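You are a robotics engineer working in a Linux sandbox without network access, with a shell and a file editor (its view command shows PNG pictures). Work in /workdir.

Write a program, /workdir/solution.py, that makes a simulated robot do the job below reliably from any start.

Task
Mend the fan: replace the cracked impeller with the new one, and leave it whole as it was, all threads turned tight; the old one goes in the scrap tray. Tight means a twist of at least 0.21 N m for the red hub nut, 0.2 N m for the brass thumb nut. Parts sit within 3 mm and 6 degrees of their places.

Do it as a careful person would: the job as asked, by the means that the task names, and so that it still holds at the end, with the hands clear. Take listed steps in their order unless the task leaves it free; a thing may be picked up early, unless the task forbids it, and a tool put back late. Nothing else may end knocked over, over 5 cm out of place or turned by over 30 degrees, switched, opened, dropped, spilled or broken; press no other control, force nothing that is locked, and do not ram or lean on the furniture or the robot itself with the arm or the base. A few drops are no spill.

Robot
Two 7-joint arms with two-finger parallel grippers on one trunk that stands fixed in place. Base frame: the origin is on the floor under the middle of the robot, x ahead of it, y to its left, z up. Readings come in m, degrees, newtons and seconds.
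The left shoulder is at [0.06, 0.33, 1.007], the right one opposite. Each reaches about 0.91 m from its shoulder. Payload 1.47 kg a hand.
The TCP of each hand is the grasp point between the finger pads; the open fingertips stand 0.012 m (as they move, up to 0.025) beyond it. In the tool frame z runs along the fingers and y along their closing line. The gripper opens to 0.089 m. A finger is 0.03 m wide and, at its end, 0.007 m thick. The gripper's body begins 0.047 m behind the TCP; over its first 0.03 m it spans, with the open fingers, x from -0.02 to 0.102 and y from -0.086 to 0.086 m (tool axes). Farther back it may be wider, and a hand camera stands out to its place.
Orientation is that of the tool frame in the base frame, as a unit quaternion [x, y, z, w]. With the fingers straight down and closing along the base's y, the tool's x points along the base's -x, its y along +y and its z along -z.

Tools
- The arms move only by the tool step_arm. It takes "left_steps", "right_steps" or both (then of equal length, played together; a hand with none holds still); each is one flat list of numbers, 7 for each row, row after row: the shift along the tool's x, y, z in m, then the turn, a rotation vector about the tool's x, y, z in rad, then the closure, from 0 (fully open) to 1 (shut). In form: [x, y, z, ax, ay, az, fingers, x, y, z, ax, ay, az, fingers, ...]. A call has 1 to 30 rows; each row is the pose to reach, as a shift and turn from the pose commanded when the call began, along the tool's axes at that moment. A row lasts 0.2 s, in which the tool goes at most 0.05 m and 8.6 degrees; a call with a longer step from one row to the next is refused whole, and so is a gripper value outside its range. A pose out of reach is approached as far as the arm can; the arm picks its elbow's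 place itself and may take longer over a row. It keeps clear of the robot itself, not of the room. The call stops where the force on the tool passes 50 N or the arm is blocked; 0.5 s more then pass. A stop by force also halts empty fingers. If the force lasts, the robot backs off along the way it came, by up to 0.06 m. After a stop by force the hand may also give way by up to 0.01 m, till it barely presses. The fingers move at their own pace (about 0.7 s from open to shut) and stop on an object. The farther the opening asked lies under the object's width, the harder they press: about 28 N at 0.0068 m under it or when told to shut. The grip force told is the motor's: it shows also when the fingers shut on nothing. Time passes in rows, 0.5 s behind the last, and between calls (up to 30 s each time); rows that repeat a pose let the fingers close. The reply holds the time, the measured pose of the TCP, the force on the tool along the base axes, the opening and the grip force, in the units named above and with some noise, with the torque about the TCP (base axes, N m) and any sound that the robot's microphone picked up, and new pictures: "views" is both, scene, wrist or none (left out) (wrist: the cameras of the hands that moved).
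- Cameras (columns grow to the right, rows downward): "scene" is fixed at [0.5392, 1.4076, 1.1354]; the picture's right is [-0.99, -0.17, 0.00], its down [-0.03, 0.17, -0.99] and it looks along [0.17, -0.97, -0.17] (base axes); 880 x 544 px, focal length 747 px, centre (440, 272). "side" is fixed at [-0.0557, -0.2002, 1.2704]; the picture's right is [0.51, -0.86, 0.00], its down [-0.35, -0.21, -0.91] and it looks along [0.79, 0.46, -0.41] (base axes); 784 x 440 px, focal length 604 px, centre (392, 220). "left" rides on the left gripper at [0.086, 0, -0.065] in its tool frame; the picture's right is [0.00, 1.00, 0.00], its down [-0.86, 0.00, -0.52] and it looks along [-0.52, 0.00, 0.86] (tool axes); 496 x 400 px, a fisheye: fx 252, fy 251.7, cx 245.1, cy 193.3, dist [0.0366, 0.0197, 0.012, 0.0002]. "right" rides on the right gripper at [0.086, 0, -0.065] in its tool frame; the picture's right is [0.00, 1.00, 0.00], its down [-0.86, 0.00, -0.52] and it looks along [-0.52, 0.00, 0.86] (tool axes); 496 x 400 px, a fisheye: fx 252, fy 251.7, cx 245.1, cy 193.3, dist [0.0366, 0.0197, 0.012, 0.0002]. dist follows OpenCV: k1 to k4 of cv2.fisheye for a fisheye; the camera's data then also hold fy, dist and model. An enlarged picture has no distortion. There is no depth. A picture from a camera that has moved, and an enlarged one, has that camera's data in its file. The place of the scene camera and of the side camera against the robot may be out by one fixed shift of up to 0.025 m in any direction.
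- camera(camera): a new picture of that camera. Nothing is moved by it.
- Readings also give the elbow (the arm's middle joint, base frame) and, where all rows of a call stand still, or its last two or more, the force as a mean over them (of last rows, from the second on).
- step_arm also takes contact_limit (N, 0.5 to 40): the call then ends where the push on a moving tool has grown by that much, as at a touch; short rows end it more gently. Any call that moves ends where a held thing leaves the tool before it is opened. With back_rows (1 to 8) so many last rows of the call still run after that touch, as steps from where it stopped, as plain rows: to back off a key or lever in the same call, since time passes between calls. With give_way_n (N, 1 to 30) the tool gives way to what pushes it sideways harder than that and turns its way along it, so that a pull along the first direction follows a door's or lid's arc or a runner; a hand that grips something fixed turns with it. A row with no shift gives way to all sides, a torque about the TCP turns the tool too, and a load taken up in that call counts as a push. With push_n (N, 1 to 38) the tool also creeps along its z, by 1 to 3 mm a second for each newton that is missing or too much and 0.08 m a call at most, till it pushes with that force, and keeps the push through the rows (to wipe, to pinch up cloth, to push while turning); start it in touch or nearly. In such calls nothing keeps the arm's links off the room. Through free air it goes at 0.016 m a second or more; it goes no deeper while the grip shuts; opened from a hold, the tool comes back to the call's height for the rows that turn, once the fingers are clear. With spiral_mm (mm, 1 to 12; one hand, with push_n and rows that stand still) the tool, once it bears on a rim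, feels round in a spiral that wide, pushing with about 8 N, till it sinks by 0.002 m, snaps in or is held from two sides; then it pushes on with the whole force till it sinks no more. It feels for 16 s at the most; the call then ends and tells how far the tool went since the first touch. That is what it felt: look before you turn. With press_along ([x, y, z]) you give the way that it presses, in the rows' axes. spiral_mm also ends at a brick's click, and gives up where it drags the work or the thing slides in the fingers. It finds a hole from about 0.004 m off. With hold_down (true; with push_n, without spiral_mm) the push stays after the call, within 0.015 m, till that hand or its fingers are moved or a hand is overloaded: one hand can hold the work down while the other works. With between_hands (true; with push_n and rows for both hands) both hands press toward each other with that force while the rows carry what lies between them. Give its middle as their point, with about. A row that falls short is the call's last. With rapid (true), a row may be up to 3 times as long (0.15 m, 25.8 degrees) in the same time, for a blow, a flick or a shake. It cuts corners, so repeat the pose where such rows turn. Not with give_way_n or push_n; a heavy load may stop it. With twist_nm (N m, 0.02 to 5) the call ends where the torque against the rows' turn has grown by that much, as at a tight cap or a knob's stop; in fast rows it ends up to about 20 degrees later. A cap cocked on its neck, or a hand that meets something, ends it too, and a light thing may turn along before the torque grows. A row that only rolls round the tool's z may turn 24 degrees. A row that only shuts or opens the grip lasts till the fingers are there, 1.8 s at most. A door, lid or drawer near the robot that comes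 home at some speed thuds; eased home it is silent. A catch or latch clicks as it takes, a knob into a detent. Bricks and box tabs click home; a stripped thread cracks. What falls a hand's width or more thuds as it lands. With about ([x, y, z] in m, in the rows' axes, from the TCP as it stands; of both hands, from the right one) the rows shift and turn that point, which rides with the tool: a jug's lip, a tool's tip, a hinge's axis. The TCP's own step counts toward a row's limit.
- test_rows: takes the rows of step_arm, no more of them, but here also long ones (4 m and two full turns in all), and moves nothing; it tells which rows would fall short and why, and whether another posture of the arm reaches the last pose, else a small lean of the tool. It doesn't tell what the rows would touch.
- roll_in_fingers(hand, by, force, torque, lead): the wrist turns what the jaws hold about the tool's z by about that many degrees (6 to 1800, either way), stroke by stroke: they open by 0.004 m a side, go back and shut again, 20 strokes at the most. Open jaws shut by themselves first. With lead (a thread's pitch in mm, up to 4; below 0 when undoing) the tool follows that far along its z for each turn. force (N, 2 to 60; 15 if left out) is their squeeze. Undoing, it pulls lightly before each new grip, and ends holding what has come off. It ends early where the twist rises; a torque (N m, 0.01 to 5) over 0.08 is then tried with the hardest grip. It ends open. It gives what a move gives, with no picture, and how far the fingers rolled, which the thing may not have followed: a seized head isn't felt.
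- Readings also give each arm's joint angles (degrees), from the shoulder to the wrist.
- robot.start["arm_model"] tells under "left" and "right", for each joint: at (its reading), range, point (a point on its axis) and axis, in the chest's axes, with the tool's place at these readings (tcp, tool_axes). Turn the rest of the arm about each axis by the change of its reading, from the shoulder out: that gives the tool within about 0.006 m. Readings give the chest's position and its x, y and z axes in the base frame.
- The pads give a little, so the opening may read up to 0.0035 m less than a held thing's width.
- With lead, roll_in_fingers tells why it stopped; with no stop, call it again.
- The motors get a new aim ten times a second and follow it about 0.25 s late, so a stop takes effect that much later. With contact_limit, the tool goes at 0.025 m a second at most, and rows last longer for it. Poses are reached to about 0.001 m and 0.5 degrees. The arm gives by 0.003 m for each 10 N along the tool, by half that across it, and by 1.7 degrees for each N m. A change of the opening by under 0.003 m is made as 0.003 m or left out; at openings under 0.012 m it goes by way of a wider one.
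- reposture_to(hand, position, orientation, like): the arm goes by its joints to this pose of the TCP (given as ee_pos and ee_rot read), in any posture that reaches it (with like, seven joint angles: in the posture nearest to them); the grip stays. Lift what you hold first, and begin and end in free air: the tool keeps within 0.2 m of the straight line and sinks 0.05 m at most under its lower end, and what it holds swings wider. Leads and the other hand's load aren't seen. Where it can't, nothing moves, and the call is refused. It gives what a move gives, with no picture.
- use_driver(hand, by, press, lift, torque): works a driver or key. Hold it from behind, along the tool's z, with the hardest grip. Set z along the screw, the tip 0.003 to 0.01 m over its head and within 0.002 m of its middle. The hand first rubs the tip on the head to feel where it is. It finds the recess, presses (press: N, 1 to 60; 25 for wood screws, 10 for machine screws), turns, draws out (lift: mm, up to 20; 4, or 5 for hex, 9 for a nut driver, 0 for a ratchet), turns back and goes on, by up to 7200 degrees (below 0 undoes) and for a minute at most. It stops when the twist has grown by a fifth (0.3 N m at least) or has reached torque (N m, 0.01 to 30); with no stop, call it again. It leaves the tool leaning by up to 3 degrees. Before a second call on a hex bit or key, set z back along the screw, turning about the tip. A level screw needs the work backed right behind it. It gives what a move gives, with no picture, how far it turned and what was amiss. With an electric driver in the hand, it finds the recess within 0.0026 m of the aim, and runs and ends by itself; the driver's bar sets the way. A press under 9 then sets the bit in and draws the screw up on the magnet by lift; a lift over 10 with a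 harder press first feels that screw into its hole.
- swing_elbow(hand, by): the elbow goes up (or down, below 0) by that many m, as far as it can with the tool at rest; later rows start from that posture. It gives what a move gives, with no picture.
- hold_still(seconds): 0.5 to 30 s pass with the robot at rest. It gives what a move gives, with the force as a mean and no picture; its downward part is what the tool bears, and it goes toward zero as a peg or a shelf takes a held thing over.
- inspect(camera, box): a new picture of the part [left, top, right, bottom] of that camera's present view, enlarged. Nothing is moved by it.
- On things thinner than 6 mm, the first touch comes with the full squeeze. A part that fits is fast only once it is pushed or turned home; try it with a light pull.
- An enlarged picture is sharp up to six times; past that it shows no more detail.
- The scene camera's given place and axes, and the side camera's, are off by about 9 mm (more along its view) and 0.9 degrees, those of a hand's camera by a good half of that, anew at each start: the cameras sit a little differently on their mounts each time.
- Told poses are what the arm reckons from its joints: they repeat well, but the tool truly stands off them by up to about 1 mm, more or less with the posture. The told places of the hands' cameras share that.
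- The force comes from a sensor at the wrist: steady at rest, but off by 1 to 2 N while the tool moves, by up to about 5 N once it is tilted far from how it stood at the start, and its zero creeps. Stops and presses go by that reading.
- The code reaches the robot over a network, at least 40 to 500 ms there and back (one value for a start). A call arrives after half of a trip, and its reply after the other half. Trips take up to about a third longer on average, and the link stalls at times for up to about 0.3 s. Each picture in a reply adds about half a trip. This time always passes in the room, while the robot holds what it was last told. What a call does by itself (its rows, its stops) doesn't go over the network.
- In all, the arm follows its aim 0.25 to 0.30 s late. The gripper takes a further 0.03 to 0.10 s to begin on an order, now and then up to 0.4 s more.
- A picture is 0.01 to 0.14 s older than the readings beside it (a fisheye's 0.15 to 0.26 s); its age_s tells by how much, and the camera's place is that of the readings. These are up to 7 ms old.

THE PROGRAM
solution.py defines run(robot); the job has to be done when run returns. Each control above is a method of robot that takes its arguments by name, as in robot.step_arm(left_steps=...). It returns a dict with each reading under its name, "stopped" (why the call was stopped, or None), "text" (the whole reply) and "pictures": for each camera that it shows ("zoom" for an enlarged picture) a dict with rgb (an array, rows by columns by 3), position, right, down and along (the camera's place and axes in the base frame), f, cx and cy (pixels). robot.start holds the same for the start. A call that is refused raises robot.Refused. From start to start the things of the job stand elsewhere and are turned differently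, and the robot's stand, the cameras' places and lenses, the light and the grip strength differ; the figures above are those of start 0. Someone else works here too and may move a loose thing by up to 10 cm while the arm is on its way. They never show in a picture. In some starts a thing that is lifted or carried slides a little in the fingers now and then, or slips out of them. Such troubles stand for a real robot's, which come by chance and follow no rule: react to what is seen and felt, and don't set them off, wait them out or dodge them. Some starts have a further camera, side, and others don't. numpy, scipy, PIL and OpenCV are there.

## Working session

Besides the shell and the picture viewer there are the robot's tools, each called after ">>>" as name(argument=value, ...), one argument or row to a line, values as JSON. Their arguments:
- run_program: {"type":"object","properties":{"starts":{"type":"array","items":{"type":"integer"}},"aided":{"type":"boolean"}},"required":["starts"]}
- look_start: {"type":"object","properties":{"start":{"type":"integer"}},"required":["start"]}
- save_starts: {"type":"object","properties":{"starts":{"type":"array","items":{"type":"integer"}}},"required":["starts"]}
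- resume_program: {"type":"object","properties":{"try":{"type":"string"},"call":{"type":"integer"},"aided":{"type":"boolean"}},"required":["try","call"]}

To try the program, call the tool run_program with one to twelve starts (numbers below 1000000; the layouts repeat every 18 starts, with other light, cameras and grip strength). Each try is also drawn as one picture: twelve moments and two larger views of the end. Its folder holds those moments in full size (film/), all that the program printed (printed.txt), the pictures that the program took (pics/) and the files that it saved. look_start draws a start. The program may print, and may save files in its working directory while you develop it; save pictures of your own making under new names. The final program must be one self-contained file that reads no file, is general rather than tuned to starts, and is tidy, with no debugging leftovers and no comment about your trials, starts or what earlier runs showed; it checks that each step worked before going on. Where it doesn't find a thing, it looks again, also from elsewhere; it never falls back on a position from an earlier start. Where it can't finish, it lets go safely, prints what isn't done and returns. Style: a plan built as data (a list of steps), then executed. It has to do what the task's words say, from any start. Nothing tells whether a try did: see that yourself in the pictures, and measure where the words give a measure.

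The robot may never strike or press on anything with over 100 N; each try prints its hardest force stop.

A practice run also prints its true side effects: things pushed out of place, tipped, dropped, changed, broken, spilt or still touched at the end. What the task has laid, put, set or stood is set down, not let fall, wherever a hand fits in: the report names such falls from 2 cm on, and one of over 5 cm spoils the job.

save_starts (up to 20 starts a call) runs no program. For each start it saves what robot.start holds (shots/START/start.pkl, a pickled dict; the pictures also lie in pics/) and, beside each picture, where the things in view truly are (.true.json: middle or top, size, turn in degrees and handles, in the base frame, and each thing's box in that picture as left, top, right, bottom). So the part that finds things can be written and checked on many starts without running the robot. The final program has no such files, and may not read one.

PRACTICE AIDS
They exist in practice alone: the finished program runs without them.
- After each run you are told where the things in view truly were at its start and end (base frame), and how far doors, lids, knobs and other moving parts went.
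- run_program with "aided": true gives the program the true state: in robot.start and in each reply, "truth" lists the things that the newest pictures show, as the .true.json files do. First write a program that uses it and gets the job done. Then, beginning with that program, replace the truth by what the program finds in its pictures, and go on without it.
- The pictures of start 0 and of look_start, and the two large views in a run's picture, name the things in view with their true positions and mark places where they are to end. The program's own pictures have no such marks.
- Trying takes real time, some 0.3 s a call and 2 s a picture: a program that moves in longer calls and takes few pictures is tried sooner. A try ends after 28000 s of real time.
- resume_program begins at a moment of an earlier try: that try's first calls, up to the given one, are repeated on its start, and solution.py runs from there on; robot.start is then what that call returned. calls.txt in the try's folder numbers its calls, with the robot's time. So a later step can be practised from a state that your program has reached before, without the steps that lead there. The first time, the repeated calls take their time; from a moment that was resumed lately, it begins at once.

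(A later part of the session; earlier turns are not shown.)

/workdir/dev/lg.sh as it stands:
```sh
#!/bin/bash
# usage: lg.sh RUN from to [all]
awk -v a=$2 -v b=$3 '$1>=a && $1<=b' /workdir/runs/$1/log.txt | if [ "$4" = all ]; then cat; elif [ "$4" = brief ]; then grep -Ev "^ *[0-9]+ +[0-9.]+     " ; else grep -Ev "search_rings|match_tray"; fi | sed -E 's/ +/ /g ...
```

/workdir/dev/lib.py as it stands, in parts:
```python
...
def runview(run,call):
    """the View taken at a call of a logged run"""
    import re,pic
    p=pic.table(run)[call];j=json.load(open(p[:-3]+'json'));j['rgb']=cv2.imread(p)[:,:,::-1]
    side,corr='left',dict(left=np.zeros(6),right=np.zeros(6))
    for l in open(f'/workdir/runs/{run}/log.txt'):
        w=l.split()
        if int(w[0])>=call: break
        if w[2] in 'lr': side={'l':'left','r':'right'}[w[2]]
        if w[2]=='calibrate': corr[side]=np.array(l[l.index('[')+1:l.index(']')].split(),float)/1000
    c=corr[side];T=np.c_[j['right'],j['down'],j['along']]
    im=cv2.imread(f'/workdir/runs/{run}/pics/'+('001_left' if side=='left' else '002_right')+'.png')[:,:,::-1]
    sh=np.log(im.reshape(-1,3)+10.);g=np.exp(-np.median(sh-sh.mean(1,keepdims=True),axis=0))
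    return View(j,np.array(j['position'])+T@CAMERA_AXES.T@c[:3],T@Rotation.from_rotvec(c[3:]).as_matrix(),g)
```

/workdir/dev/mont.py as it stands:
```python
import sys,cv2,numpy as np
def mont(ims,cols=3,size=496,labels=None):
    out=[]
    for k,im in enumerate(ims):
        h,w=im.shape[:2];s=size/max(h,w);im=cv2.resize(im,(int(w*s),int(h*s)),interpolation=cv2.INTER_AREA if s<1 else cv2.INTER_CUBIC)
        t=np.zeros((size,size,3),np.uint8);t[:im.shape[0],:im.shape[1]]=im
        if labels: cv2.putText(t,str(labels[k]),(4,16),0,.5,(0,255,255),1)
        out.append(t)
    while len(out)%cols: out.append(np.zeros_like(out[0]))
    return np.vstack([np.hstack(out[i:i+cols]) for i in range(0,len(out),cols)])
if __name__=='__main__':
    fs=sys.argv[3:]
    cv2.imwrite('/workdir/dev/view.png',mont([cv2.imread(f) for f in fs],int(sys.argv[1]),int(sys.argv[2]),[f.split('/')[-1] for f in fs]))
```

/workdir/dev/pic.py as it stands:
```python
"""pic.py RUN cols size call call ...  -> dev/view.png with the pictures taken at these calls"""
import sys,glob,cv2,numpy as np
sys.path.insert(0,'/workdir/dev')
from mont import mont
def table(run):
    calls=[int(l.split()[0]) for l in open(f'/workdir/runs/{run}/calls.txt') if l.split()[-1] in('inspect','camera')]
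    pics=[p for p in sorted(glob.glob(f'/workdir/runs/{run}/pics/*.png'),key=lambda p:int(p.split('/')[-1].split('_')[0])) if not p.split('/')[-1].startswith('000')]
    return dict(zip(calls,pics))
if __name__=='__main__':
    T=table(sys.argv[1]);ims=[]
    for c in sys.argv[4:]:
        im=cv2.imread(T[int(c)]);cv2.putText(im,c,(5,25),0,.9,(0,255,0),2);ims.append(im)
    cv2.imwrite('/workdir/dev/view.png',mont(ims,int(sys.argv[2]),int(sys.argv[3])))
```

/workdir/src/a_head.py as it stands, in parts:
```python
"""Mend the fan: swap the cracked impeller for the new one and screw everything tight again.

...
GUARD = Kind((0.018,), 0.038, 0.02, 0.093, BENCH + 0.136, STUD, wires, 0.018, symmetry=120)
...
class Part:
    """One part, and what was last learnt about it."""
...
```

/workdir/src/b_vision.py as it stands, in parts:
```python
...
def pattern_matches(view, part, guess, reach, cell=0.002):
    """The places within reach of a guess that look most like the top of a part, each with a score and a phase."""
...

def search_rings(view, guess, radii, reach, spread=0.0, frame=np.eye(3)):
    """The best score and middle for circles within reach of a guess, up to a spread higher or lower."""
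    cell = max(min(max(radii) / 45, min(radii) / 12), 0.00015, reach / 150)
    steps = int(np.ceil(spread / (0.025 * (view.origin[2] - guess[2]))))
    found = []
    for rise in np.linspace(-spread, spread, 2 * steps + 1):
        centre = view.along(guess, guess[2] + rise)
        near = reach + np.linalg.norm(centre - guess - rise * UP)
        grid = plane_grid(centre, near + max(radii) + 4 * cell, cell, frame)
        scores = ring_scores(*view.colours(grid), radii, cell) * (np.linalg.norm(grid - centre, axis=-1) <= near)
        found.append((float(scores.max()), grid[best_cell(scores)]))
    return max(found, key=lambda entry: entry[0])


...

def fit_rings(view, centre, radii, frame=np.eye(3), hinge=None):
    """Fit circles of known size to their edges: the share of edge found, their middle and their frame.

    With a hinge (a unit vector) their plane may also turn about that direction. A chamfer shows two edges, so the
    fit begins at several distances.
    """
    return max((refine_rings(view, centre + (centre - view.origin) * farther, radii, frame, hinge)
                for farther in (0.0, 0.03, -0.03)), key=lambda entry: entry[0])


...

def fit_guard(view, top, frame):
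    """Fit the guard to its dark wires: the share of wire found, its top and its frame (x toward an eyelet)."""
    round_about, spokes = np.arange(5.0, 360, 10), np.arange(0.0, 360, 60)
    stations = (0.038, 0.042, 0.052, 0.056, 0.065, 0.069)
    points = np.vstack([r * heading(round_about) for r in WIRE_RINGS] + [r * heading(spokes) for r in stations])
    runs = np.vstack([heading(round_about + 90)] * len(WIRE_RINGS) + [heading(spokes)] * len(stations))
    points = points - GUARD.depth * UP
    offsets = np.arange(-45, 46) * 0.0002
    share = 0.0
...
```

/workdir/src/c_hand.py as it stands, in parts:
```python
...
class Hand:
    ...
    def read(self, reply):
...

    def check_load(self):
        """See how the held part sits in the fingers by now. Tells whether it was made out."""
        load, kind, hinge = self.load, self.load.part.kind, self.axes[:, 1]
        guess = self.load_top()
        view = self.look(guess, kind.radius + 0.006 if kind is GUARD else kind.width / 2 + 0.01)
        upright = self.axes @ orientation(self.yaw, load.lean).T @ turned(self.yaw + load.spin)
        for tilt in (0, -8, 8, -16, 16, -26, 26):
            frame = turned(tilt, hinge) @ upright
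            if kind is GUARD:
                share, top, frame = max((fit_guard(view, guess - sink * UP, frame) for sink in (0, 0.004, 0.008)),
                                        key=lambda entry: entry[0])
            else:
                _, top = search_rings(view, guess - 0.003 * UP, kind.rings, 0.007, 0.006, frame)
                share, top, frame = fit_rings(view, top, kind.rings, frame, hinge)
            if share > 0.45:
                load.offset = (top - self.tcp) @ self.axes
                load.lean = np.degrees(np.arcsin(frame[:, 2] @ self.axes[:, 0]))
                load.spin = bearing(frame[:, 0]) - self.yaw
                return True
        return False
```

View /workdir/dev/view.png

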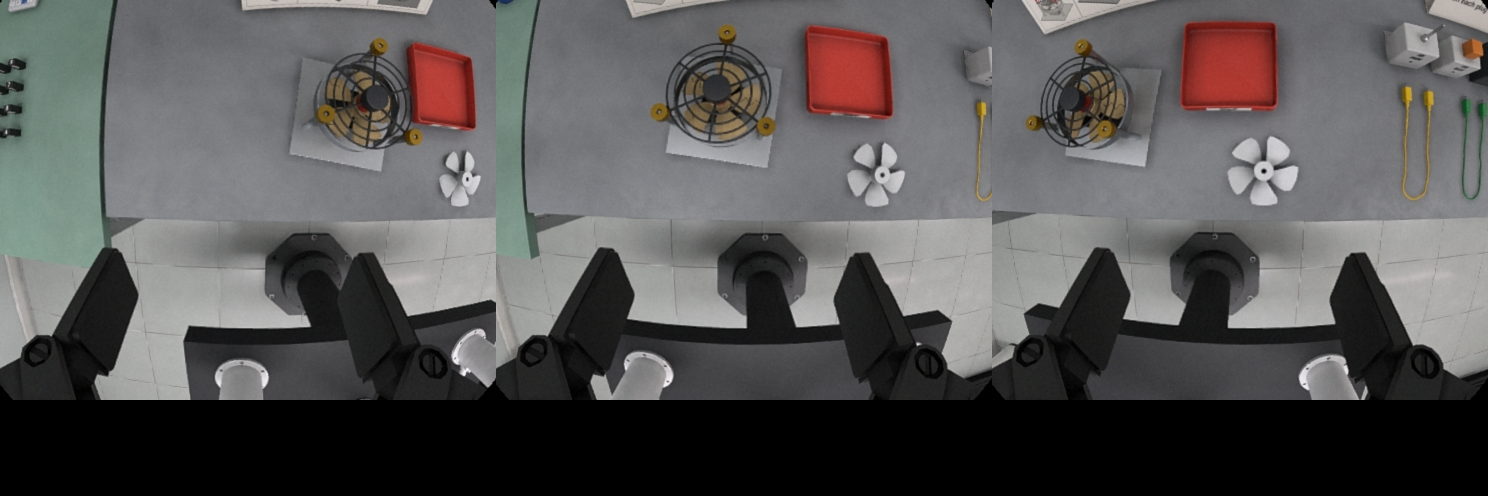

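```bash
cd /workdir/dev && python3 - <<'EOF'
from lib import *
import pic,re
G=Part('g',GUARD,dark_wire)
for run in sorted(glob.glob('/workdir/runs/01[56]*')):
    run=run.split('/')[-1];T=pic.table(run);V=[runview(run,c) for c in sorted(T)[2:6]]
    print(run,[max([round(float(m[0]),2) for v in V for m in pattern_matches(v,G,np.array([.6,v.origin[1],.876+dz]),.3)[:1]],default=0) for dz in(-.016,-.008,0,.008,.016)],[l.split('[')[1][:24] for l in open(f'/workdir/runs/{run}/log.txt') if 'calibrate' in l][:1])
for run in sorted(glob.glob('/workdir/runs/016*')):
    L=open(run+'/log.txt').read().split('\n')
    out=[]
    for l in L:
        if 'check_load' in l:
            o=np.array(l[l.index('[')+1:l.index(']')].split(),float);lean=float(l.split('lean')[1].split()[0])
            if 'False' in l or abs(o[0])>.002 or abs(o[2]-.012-.016*np.sin(np.radians(lean)))>.0022 or (abs(lean)>1.5 and 'impeller' not in l): out.append(' '.join(l.split()[:11]))
        if 'feel_in' in l or 'REFUSED' in l or 'heard' in l: out.append(' '.join(l.split())[-60:])
    sh=[float(l.split()[3]) for l in L if 'fit_rings' in l];gs=[float(l.split()[3]) for l in L if 'fit_guard' in l];sr=[float(l.split()[3]) for l in L if 'search_rings' in l]
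    print(run[-8:],out,'rings',sorted(sh)[:4],'search',sorted(sr)[:4],'guard',sorted(gs)[:3])
EOF
grep -E "impeller True" ../runs/016_start0/log.txt | sed -E 's/ +/ /g; s/guess.*spin/spin/' | cut -c1-120
```

```text
015_start0 [0, 0.31, 0.54, 0.41, 0.21] [' 2.5058 -1.1713  2.0967 ']
015_start12 [0, 0, 0.34, 0.47, 0.35] ['-5.527  -0.0638  6.2935 ']
015_start4 [0, 0, 0.42, 0.5, 0.31] ['-6.2096 -0.7882  3.3312 ']
015_start5 [0, 0.29, 0.53, 0.41, 0] ['-2.4364 -4.5911  0.1626 ']
016_start0 [0, 0.32, 0.53, 0.39, 0.21] [' 1.8036 -1.1385  1.9593 ']
016_start1 [0, 0.44, 0.54, 0.3, 0] [' 2.5049 -3.5457 -2.3841 ']
016_start12 [0, 0, 0.34, 0.5, 0.36] ['-5.2124  0.1118  5.9713 ']
016_start2 [0.42, 0.52, 0.42, 0, 0] [' 4.4003  0.7651 -3.1536 ']
016_start3 [0.38, 0.58, 0.41, 0, 0] [' 4.4933 -1.2257 -3.3973 ']
016_start6 [0.2, 0.47, 0.62, 0.35, 0] ['-2.1675 -3.4666 -1.4921 ']
016_start7 [0, 0, 0.26, 0.47, 0.54] []
016_start8 [0, 0.38, 0.45, 0.26, 0] [' 3.8094 -4.0517  0.2877 ']
016_start9 [0, 0, 0.43, 0.48, 0.26] ['-2.3375 -1.8897  5.29   ']
6_start0 ['309 647.3 feel_in -0.0002'] rings [0.69, 0.7, 0.73, 0.73] search [0.56, 0.68, 0.69, 0.7] guard [0.55, 0.58, 0.6]
6_start1 [] rings [0.85, 0.87, 0.88, 0.88] search [0.61, 0.64, 0.67, 0.71] guard [0.41, 0.57, 0.58]
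_start12 [] rings [0.67, 0.74, 0.75, 0.76] search [0.58, 0.62, 0.64, 0.65] guard [0.39, 0.43, 0.51]
6_start2 [] rings [0.76, 0.81, 0.81, 0.81] search [0.03, 0.07, 0.62, 0.73] guard [0.42, 0.54, 0.56]
6_start3 [] rings [0.8, 0.83, 0.85, 0.85] search [0.69, 0.73, 0.74, 0.75] guard [0.42, 0.49, 0.54]
6_start6 [] rings [0.79, 0.81, 0.82, 0.85] search [0.61, 0.62, 0.68, 0.7] guard [0.51, 0.58, 0.61]
6_start7 [] rings [] search [] guard []
6_start8 [] rings [0.69, 0.72, 0.72, 0.73] search [0.12, 0.13, 0.18, 0.19] guard [0.77, 0.78]
6_start9 [] rings [0.8, 0.83, 0.85, 0.88] search [0.06, 0.09, 0.63, 0.72] guard [0.34, 0.5, 0.5]
 39 59.9 examine new impeller True spin -20.6 | new impeller [0.599, 0.026] top 0.768 yaw -100.0 tilt 0
 215 495.8 examine cracked impeller True spin 31.8 | cracked impeller [0.667, 0.301] top 0.828 yaw -47.0 tilt 0
 218 499.4 examine cracked impeller True spin 31.8 | cracked impeller [0.667, 0.301] top 0.828 yaw -47.0 tilt 0
 237 535.0 examine cracked impeller True spin -7.5 | cracked impeller [0.595, -0.136] top 0.768 yaw -87.0 tilt 0
 262 565.6 examine cracked impeller True spin -7.4 | cracked impeller [0.595, -0.136] top 0.768 yaw -87.0 tilt 0
 265 570.0 examine cracked impeller True spin -7.4 | cracked impeller [0.595, -0.136] top 0.768 yaw -87.0 tilt 0
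 286 601.3 examine cracked impeller True spin -6.8 | scrap tray [0.786, -0.045] top 0.77 yaw -90.0 tilt 0
 291 610.4 examine new impeller True spin -20.5 | new impeller [0.599, 0.026] top 0.768 yaw -100.0 tilt 0
 294 614.4 examine new impeller True spin -20.5 | new impeller [0.599, 0.026] top 0.768 yaw -100.0 tilt 0
 315 651.8 examine new impeller True spin -35.3 | new impeller [0.666, 0.301] top 0.828 yaw -49.0 tilt 0
```

```bash
cd /workdir && W=170 dev/lg.sh 016_start0 303 312 | sed -E 's/J7 [-0-9.]+ //'; for r in 1 12 2 3 9; do grep -B2 -A2 -E "fit_guard 0.(3|4[0-5])" runs/016_start$r/log.txt | grep -E "fit_guard 0.(3|4[0-5])|check_load|examine" | sed -E 's/ +/ /g' | cut -c1-60 | tr '\n' ';'; echo; done;  n=$(grep "STEP ('tighten', 'hub" runs/016_start0/log.txt | awk '{print $1}'); dev/lg.sh 016_start0 $((n+2)) $((n+32)) | grep -E " l " | sed -E 's/.*\[[-0-9.]+ [-0-9.]+ ([0-9.]+) ?\] yaw.* F \[.*, (.*)\] Tz ([-0-9.]+).*/z\1 Fz\2 T\3/' | tr '\n' ';'
```

```text
 303 631.5 l 4 [0.667 0.3003 0.9388] yaw -2.6 lean -0.2 w 0.0332 F [0.4, 0.5, -0.6] Tz 0.0 
 304 631.5 fit_rings 0.88 [0.6669 0.3003 0.9271]
 304 631.5 check_load True [-0.0001 -0. 0.0117] lean -0.1 spin 9.5 [0.6669 0.3003 0.9271] | new impeller [0.667, 0.3] top 0.928 yaw -73.0 tilt 0
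 305 633.8 l 5 [0.6676 0.3019 0.9407] yaw 22.0 lean -0.2 w 0.0332 F [0.1, 0.3, -0.6] Tz 0.0 
 306 635.2 l 3 [0.6674 0.3014 0.8888] yaw 22.5 lean -0.1 w 0.0332 F [0.5, 0.3, -0.5] Tz 0.0 
 307 636.3 l 2 [0.6671 0.3017 0.886 ] yaw 22.0 lean -0.2 w 0.0332 F [0.4, 0.3, -0.5] Tz 0.0 
 308 639.0 l 15 [0.6675 0.3015 0.8657] yaw 22.0 lean -0.2 w 0.0332 F [0.4, 0.3, -0.6] Tz 0.0 {'cl': 5} stopped in row 9 : TOUCH
 308 639.0 lower 0.0260
 309 647.3 l 3 [0.6657 0.3015 0.8395] yaw 23.2 lean 1.2 w 0.0332 F [0.8, 0.6, 0.1] Tz 0.0 {'push_n': 8, 'spiral_mm': 3} stopped in row 3 : it sank and bears again
 309 647.3 feel_in -0.0002
 310 648.5 l 1 [0.6657 0.3015 0.8395] yaw 23.2 lean 1.2 w 0.044 F [0.5, 0.4, 0.0] Tz 0.0 
 311 650.1 l 4 [0.6657 0.3014 0.9403] yaw 23.3 lean 1.2 w 0.0444 F [0.4, 0.4, -0.2] Tz 0.0 
 312 651.8 l 5 [0.6675 0.3009 0.9396] yaw -2.7 lean 0.0 w 0.044 F [0.3, 0.3, -0.1] Tz 0.0 
 405 885.3 fit_guard 0.41 [0.6269 0.1815 0.926 ]; 405 885.3 check_load True [ 0.0002 -0. 0.012 ] lean -0.0 sp;
 181 390.5 fit_guard 0.43 [0.7098 0.3296 0.9256]; 181 390.5 check_load True [ 0.0003 -0.0001 0.0121] lean 0.1; 405 787.9 fit_guard 0.39 [0.5999 0.0947 0.9277]; 405 787.9 check_load True [-0.0003 -0.0001 0.0103] lean -0.;
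 403 741.9 fit_guard 0.42 [0.5962 0.0757 0.9256]; 403 741.9 check_load True [-0.0002 -0.0001 0.0113] lean 0.0;
 166 375.5 fit_guard 0.42 [ 0.517 -0.1771 0.927 ]; 166 375.5 check_load True [-0.0001 -0.0002 0.0118] lean 0.1;
 166 347.3 fit_guard 0.34 [0.5082 0.445 0.925 ]; 166 347.3 check_load True [-0. -0.0001 0.012 ] lean -0.5 sp;
z0.8549 Fz-0.1 T0.03;z0.8538 Fz-0.2 T0.0;z0.8553 Fz0.5 T0.03;z0.8544 Fz0.0 T0.01;z0.8544 Fz-0.2 T0.02;z0.8534 Fz0.0 T-0.03;z0.8571 Fz1.3 T0.03;z0.856 Fz1.3 T0.03;z0.855 Fz3.6 T0.02;z0.854 Fz3.0 T0.03;z0.8532 Fz0.9 T0.02;z0.8528 Fz2.0 T0.04;z0.8545 Fz0.8 T0.02;z0.8536 Fz-0.1 T0.03;z0.8543 Fz-0.1 T0.03;z0.8534 Fz-0.1 T-0.16;z0.8548 Fz-0.1 T0.03;z0.8548 Fz-0.3 T0.12;z0.8548 Fz0.0 T0.32;z0.8548 Fz0.0 T0.43;z0.8548 Fz-0.2 T0.48;z0.8547 Fz0.0 T0.35;z0.8547 Fz-0.2 T0.36;z0.8547 Fz-0.1 T0.32;z0.8547 Fz-0.1 T0.28;z0.8547 Fz-0.3 T0.13;z0.8547 Fz-1.5 T0.19;z0.855 Fz-2.3 T0.09;z0.855 Fz-2.8 T0.29;z0.8552 Fz-1.8 T0.43;
```

```bash
cd /workdir; ls; ls dev src; cat src/a_head.py src/b_vision.py
```

```text
dev
pics
runs
shots
solution.py
src
start0
dev:
base.py
build.sh
cal1.py
cal5.npy
dbg.py
e1.py
e2.py
e3.py
e4.py
e5.py
e6.py
e7.py
ed.py
g1.py
g2.py
lg.sh
lib.py
m_left_0.png
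m_left_1.png
m_right_0.png
m_right_1.png
m_scene_0.png
m_scene_1.png
m_side_0.png
m_side_1.png
mont.py
montage.py
old_vision.py
pic.py
rad.py
s1.py
show.py
spots.py
sv.py
sv2.py
top.py
top0.png
top1.png
view.png
vis.py

src:
a_head.py
b_vision.py
c_hand.py
d_job.py
"""Mend the fan: swap the cracked impeller for the new one and screw everything tight again.

The left hand does the work, guided by its own camera. The right hand takes the cracked impeller over where the
scrap tray is too far for the left one. Lengths are in metres, angles in degrees and places in the base frame.
"""
from dataclasses import dataclass
from typing import Callable, Optional

import cv2
import numpy as np
from scipy.ndimage import distance_transform_edt, gaussian_filter1d, label, maximum_filter
from scipy.optimize import least_squares
from scipy.spatial.transform import Rotation

UP = np.array([0.0, 0.0, 1.0])
BENCH = 0.74
TRAVEL = BENCH + 0.2            # at this height of the TCP, whatever is held clears the fan

BASE_RADIUS = 0.134             # the fan's base plate, to its corners
FRAME_RADIUS = 0.1              # its posts and all that is on them
POST_CIRCLE = 0.084
STUD = ((0.002,), BENCH + 0.132)        # marks: the radii of their edges, and their height
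SHOULDER = ((0.006,), BENCH + 0.116)
SHAFT = ((0.003,), BENCH + 0.102)
WIRE_RINGS = (0.033, 0.047, 0.061, 0.073)
EYELET_RINGS = (0.009,)
EYELET_DEPTH = 0.016            # under the top of the guard's knob
TRAY_SIDE, TRAY_RIM, TRAY_FLOOR = 0.17, BENCH + 0.03, BENCH + 0.004

FULL_OPENING = 0.089
GRIP_HEIGHT = 0.012             # of the TCP over the top of a part: the fingertips reach about as far under it
CAMERA_PLACE = np.array([0.086, 0.0, -0.065])
CAMERA_AXES = np.array([[0.0, -0.8562, -0.5167], [1.0, 0.0, 0.0], [0.0, -0.5167, 0.8562]])
WRIST_RANGE = 141               # the last joint is used this far to either side
ROLL_STEP = 23.5
CLEARING = 0.06                 # a part is lifted and lowered straight for this far
UPRIGHT_REACH = 0.68            # from the shoulder, for turning a nut
LEAN_AT_FAN = 12                # with more lean, the gripper's body would come near the posts


class Trouble(Exception):
    """A step did not work out; it may be tried again."""


def wrap(angle, period=360):
    return (angle + period / 2) % period - period / 2


def heading(angle):
    """Level unit vectors at angles from the base's x."""
    return np.stack([np.cos(np.radians(angle)), np.sin(np.radians(angle)), np.zeros_like(angle, float)], -1)


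def bearing(vector):
    return np.degrees(np.arctan2(vector[1], vector[0]))


def apart(a, b):
    """The distance between places as seen from above."""
    return np.linalg.norm((a - b)[..., :2], axis=-1)


def at_height(point, z):
    return np.array([point[0], point[1], z])


def orientation(yaw, lean=0.0):
    """The tool's axes: its camera side toward the yaw, its fingers down and leaning that way."""
    return Rotation.from_euler("ZXY", [yaw, 180, lean], degrees=True).as_matrix()


def turned(angle, axis=UP):
    return Rotation.from_rotvec(np.radians(angle) * axis).as_matrix()


# ---------------------------------------------------------------------------------------------------- the parts

def hue_of(wanted, saturation):
    """A paint: a function that tells from 0 to 1 how much colours are like it."""
    def paint(colours):
        hue, purity, value = np.moveaxis(cv2.cvtColor(np.clip(colours / 255, 0, 1), cv2.COLOR_RGB2HSV), -1, 0)
        return (np.exp(-(wrap(hue - wanted) / 18) ** 4) * np.clip((purity - saturation) / 0.15, 0, 1)
                * np.clip(value / 0.06 - 1, 0, 1))
    return paint


BRASS, RED, TAN = hue_of(42, 0.45), hue_of(3, 0.3), hue_of(38, 0.18)


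def white(colours):
    return np.sqrt(np.clip(colours.min(-1) / 255, 0, 1))


def dark_wire(colours):
    return cv2.morphologyEx(np.log(np.maximum(colours.max(-1), 10)), cv2.MORPH_BLACKHAT, np.ones((5, 5)))


def disc(r, angle):
    """Patterns tell, round a part's middle, where to compare its paint and with what."""
    return r < 0.028, r < 0.013


def blades(r, angle):
    return (r > 0.028) & (r < 0.058), np.exp(5j * angle)


def wires(r, angle):
    return (r > 0.026) & (r < 0.08), sum(np.exp(-((r - radius) / 0.002) ** 2) for radius in WIRE_RINGS)


@dataclass(frozen=True)
class Kind:
    """What is known about a sort of part."""
    rings: tuple                # radii of the edges on its top face
    width: float                # between the fingers
    height: float
    radius: float               # over all
    seat: float                 # height of its top when it is in place on the fan
    pin: tuple                  # the tip of what it goes on
    pattern: Callable
    depth: float                # of the pattern under the top
    symmetry: float = 1.0       # the turn after which it looks the same
    pitch: float = 0.0
    thread: float = 0.0         # how far it rises before it is free
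    tight: float = 0.0          # N m


THUMB_NUT = Kind((0.012, 0.00415), 0.025, 0.015, 0.0125, BENCH + 0.135, STUD, disc, 0.004,
                 pitch=0.001, thread=0.006, tight=0.2)
HUB_NUT = Kind((0.01345, 0.00518), 0.028, 0.015, 0.014, BENCH + 0.103, SHAFT, disc, 0.004,
               pitch=0.00125, thread=0.007, tight=0.21)
IMPELLER = Kind((0.01655, 0.0058), 0.034, 0.028, 0.063, BENCH + 0.088, SHAFT, blades, 0.02, symmetry=72)
GUARD = Kind((0.018,), 0.038, 0.02, 0.093, BENCH + 0.136, STUD, wires, 0.018, symmetry=120)
COLLAR = Kind((0.012,), 0.024, 0.0, 0.012, BENCH + 0.06, SHAFT, disc, 0.0)


@dataclass(eq=False)
class Part:
    """One part, and what was last learnt about it."""
    name: str
    kind: Kind
    paint: Callable
    mounted: bool = True
    post: Optional[int] = None          # the post that it belongs on; None for the middle of the fan
    top: Optional[np.ndarray] = None    # the middle of its top face
    spin: float = 0.0                   # its turn about the vertical
    spot: Optional[np.ndarray] = None   # where it is to wait on the bench


# ------------------------------------------------------------------------------------------------------ seeing

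class View:
    """A picture together with the place and axes of the camera that took it."""

    def __init__(self, picture, origin, axes, gains):
        self.picture, self.origin, self.axes = picture, origin, axes
        self.rgb = (picture["rgb"] * gains).astype(np.float32)

    def pixels(self, points):
        return project(self.picture, (points - self.origin) @ self.axes)

    def colours(self, points):
        """The colours at a two-dimensional array of points, and which of them are in view."""
        uv = np.clip(self.pixels(points), -9, 9999).astype(np.float32)
        rows, columns = self.rgb.shape[:2]
        seen = (uv[..., 0] > 1) & (uv[..., 0] < columns - 2) & (uv[..., 1] > 1) & (uv[..., 1] < rows - 2)
        return cv2.remap(self.rgb, uv[..., 0], uv[..., 1], cv2.INTER_CUBIC, borderMode=cv2.BORDER_REPLICATE), seen

    def along(self, point, z):
        """Where the line of sight through a point meets a height."""
        return self.origin + (point - self.origin) * (z - self.origin[2]) / (point[2] - self.origin[2])


def project(lens, local):
    """The pixels of points that are given in the camera's axes."""
    x, y, z = np.moveaxis(local, -1, 0)
    if lens.get("model") == "fisheye":
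        off = np.hypot(x, y) + 1e-12
        angle = np.minimum(np.arctan2(off, z), 1.5)
        scale = angle * np.polyval([*lens["dist"][::-1], 1], angle ** 2) / off
    else:
        scale = 1 / np.maximum(z, 1e-6)
    return np.stack([lens["cx"] + lens["f"] * x * scale, lens["cy"] + lens.get("fy", lens["f"]) * y * scale], -1)


def plane_grid(centre, half, cell, frame=np.eye(3)):
    steps = np.arange(-round(half / cell), round(half / cell) + 1) * cell
    return centre + steps[:, None, None] * frame[:, 0] + steps[None, :, None] * frame[:, 1]


def polar_grid(radius, cell):
    steps = np.arange(-int(radius / cell) - 2, int(radius / cell) + 3) * cell
    field = steps[:, None] + 1j * steps[None, :]
    return np.abs(field), np.angle(field)


def correlate(image, kernel):
    if np.iscomplexobj(kernel):
        return correlate(image, kernel.real) + 1j * correlate(image, kernel.imag)
    return cv2.filter2D(image.astype(np.float32), -1, kernel.astype(np.float32), borderType=cv2.BORDER_CONSTANT)


def best_cell(scores):
    return np.unravel_index(np.argmax(scores), scores.shape)


def pattern_matches(view, part, guess, reach, cell=0.002):
    """The places within reach of a guess that look most like the top of a part, each with a score and a phase."""
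    kind = part.kind
    grid = plane_grid(guess - kind.depth * UP, reach + kind.radius + 0.02, cell)
    colours, seen = view.colours(grid)
    paint = part.paint(colours)
    window, pattern = kind.pattern(*polar_grid(kind.radius + 0.02, cell))
    weights = window / window.sum()
    pattern = pattern - np.sum(pattern * weights)
    spread = np.maximum(correlate(paint ** 2, weights) - correlate(paint, weights) ** 2, 0) + 0.03 ** 2
    match = correlate(paint, pattern * weights) / np.sqrt(spread * np.sum(np.abs(pattern) ** 2 * weights))
    scores = np.abs(match) if np.iscomplexobj(match) else match
    scores = scores * (correlate(seen, weights) > 0.7) * (apart(grid, guess) <= reach)
    peaks = np.argwhere((scores == maximum_filter(scores, int(0.03 / cell))) & (scores > 0.2))
    found = [(scores[i, j], grid[i, j] + kind.depth * UP, np.angle(match[i, j], deg=True)) for i, j in peaks]
    return sorted(found, key=lambda entry: -entry[0])


def ring_scores(colours, seen, radii, cell):
    """For each cell, how well edges run along circles round it: 1 at best, 0 by chance."""
    smooth = cv2.GaussianBlur(np.sqrt(np.maximum(colours, 0)), (0, 0), 1.0)
    gx, gy = np.gradient(smooth, axis=(0, 1))
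    xx, yy, xy = (gx * gx).sum(-1), (gy * gy).sum(-1), (gx * gy).sum(-1)
    energy = xx + yy
    weight = seen / (energy + 3 * np.median(energy[seen]) + 1e-4) if seen.any() else seen * 0.0
    r, angle = polar_grid(max(radii) + 2 * cell, cell)
    rings = [np.exp(-0.5 * ((r - radius) / (0.7 * cell)) ** 2) for radius in radii]
    kernel = sum(ring / ring.sum() for ring in rings) / len(rings)
    return (correlate((xx - yy) * weight, kernel * np.cos(2 * angle))
            + correlate(2 * xy * weight, kernel * np.sin(2 * angle)))


def search_rings(view, guess, radii, reach, spread=0.0, frame=np.eye(3)):
    """The best score and middle for circles within reach of a guess, up to a spread higher or lower."""
    cell = max(min(max(radii) / 45, min(radii) / 12), 0.00015, reach / 150)
    steps = int(np.ceil(spread / (0.025 * (view.origin[2] - guess[2]))))
    found = []
    for rise in np.linspace(-spread, spread, 2 * steps + 1):
        centre = view.along(guess, guess[2] + rise)
        near = reach + np.linalg.norm(centre - guess - rise * UP)
        grid = plane_grid(centre, near + max(radii) + 4 * cell, cell, frame)
        scores = ring_scores(*view.colours(grid), radii, cell) * (np.linalg.norm(grid - centre, axis=-1) <= near)
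        found.append((float(scores.max()), grid[best_cell(scores)]))
    return max(found, key=lambda entry: entry[0])


def ring_edges(view, centre, radius, frame, window):
    """Points of the sharpest edge near a circle, one for each of many directions, and their weights."""
    outward = heading(np.arange(360)) @ frame.T
    step = 0.00004
    offsets = np.arange(-round(window / step) - 6, round(window / step) + 7) * step
    colours, seen = view.colours(centre + outward[:, None] * (radius + offsets)[None, :, None])
    colours = np.sqrt(np.maximum(colours, 0)).reshape(72, 5, -1, 3).mean(1)
    slope = np.linalg.norm(gaussian_filter1d(colours, 2.0, axis=1, order=1), axis=-1)[:, 5:-5]
    offsets = offsets[5:-5]
    peaks = (slope[:, 1:-1] >= slope[:, :-2]) & (slope[:, 1:-1] > slope[:, 2:])
    rating = peaks * np.sqrt(slope[:, 1:-1]) * np.exp(-0.5 * (offsets[1:-1] / (0.6 * window)) ** 2)
    rows, best = np.arange(72), rating.argmax(1) + 1
    before, top, after = slope[rows, best - 1], slope[rows, best], slope[rows, best + 1]
    found = offsets[best] + step * 0.5 * (before - after) / np.minimum(before - 2 * top + after, -1e-9)
    good = (rating.max(1) > 0) & (top > 0.015) & seen.reshape(72, -1).all(1)
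    return (centre + outward[2::5] * (radius + found)[:, None])[good], np.minimum(top[good] / 0.1, 1)


def fit_rings(view, centre, radii, frame=np.eye(3), hinge=None):
    """Fit circles of known size to their edges: the share of edge found, their middle and their frame.

    With a hinge (a unit vector) their plane may also turn about that direction. A chamfer shows two edges, so the
    fit begins at several distances.
    """
    return max((refine_rings(view, centre + (centre - view.origin) * farther, radii, frame, hinge)
                for farther in (0.0, 0.03, -0.03)), key=lambda entry: entry[0])


def refine_rings(view, centre, radii, frame, hinge):
    share = 0.0
    for window in (0.0006, 0.0004, 0.00025):
        edges = [ring_edges(view, centre, radius, frame, window) for radius in radii]
        sights = np.vstack([points for points, _ in edges]) - view.origin
        weights = np.concatenate([weight for _, weight in edges])
        wanted = np.concatenate([np.full(len(points), radius) for (points, _), radius in zip(edges, radii)])
        if len(sights) < 20:
            return 0.0, centre, frame

        def pose(x):
            return centre + x[:3] / 1000, frame if hinge is None else turned(5 * x[3], hinge) @ frame

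        def misses(x):
            middle, axes = pose(x)
            hits = view.origin + sights * ((middle - view.origin) @ axes[:, 2] / (sights @ axes[:, 2]))[:, None]
            return (np.linalg.norm(hits - middle, axis=1) - wanted) * 1000

        best = least_squares(lambda x: np.r_[misses(x) * weights, 0.01 * x], np.zeros(4), loss="cauchy",
                             f_scale=window * 250).x
        share = np.sum(np.abs(misses(best)) < 0.09) / (72 * len(radii))
        centre, frame = pose(best)
    return share, centre, frame


def fit_guard(view, top, frame):
    """Fit the guard to its dark wires: the share of wire found, its top and its frame (x toward an eyelet)."""
    round_about, spokes = np.arange(5.0, 360, 10), np.arange(0.0, 360, 60)
    stations = (0.038, 0.042, 0.052, 0.056, 0.065, 0.069)
    points = np.vstack([r * heading(round_about) for r in WIRE_RINGS] + [r * heading(spokes) for r in stations])
    runs = np.vstack([heading(round_about + 90)] * len(WIRE_RINGS) + [heading(spokes)] * len(stations))
    points = points - GUARD.depth * UP
    offsets = np.arange(-45, 46) * 0.0002
    share = 0.0
    for window in (0.005, 0.003, 0.002, 0.001):
        places = top + points @ frame.T
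        across = np.cross(runs @ frame.T, places - view.origin)
        across /= np.linalg.norm(across, axis=1)[:, None]
        colours, seen = view.colours(places[:, None] + across[:, None] * offsets[None, :, None])
        light = np.log(np.maximum(colours.max(-1), 10))
        beside = np.minimum(np.roll(light, 14, 1), np.roll(light, -14, 1))
        within = np.maximum(np.roll(light, 5, 1), np.roll(light, -5, 1))
        contrast = gaussian_filter1d(np.clip(beside - within, 0, 0.6), 3, axis=1) * (np.abs(offsets) <= window)
        good = (contrast.max(1) > 0.12) & seen.all(1)
        found = places + across * offsets[contrast.argmax(1)][:, None]

        def pose(x):
            return top + x[:3] / 1000, Rotation.from_rotvec(x[3:] / 60).as_matrix() @ frame

        def misses(x):
            middle, axes = pose(x)
            return np.sum((middle + points @ axes.T - found) * across, axis=1)[good] * 1000

        best = least_squares(lambda x: np.r_[misses(x), 0.03 * x], np.zeros(6), loss="cauchy", f_scale=window * 250).x
        share = np.sum(np.abs(misses(best)) < 0.5) / len(points)
        top, frame = pose(best)
    return share, top, frame


def triangle_spin(view, centre, marks):
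    """The turn, from 0 to 120 degrees, at which three marks lie evenly on the posts' circle."""
    cell, scores = 0.0005, np.zeros(360)
    for radii, z in marks:
        grid = plane_grid(at_height(centre, z), 0.102, cell)
        near = maximum_filter(ring_scores(*view.colours(grid), radii, cell), 7)
        cells = np.round(len(grid) // 2 + heading(np.arange(360)) * POST_CIRCLE / cell).astype(int)
        scores = np.maximum(scores, near[cells[:, 0], cells[:, 1]])
    return float(np.argmax(gaussian_filter1d(scores.reshape(3, 120).sum(0), 1.5, mode="wrap")))


def match_tray(view, guess, reach):
    """The share of the tray that is seen and its middle, from the square that holds most red and least bench."""
    cell = 0.002
    grid = plane_grid(at_height(guess, TRAY_RIM), reach + TRAY_SIDE, cell)
    colours, seen = view.colours(grid)
    red = RED(colours)
    hidden = np.maximum(TAN(colours), colours.max(-1) < 45)
    evidence = (red - (1 - red) * (1 - hidden)) * seen
    r, angle = polar_grid(TRAY_SIDE * 0.75, cell)
    found = []
    for turn in np.radians(np.arange(0, 90, 3)):
        square = r * np.maximum(np.abs(np.cos(angle - turn)), np.abs(np.sin(angle - turn))) < TRAY_SIDE / 2
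        scores = correlate(evidence, square / square.sum()) * (apart(grid, guess) <= reach)
        found.append((float(scores.max()), grid[best_cell(scores)]))
    return max(found, key=lambda entry: entry[0])


def bare_bench(views, fan, foremost):
    """A grid of places on the bench, and which of them some view shows bare. Its front edge lies before an x."""
    cell = 0.0025
    grid = plane_grid(np.array([0.55, 0.15, BENCH]), 0.55, cell)
    samples = [view.colours(grid) for view in views]
    shades = np.array([cv2.GaussianBlur(np.log(np.maximum(colours, 5)), (0, 0), 1.3) for colours, _ in samples])
    near = np.array([seen & (apart(grid, view.origin) < 0.4) for view, (_, seen) in zip(views, samples)])
    round_fan = (np.abs(apart(grid, fan) - 0.19) < 0.04) & (grid[..., 0] > foremost)
    unusual = shades - np.median(shades[near & round_fan], axis=0)
    brightness = unusual.mean(-1)
    forward, sideways = (np.linalg.norm(slope, axis=-1) for slope in np.gradient(shades, axis=(1, 2)))
    bare = (near & (np.abs(brightness) < 0.45) & (np.ptp(unusual, axis=-1) < 0.13)
            & (np.hypot(forward, sideways) < 0.04)).any(0)

    ahead = near & np.array([np.abs(grid[..., 1] - view.origin[1]) < 0.11 for view in views])
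    edge = np.sum(np.minimum(forward, 0.03) * ahead, axis=(0, 2)) / np.maximum(ahead.sum((0, 2)), 1)
    lines = grid[(edge > 0.016) & (grid[:, 0, 0] < foremost), 0, 0]
    patches, _ = label(bare & (grid[..., 0] > (lines.max() if len(lines) else foremost)))
    beside_fan = np.bincount(patches[round_fan], minlength=patches.max() + 1) > 0.05 * round_fan.sum()
    return grid[::2, ::2], (beside_fan[patches] & (patches > 0))[::2, ::2]
```

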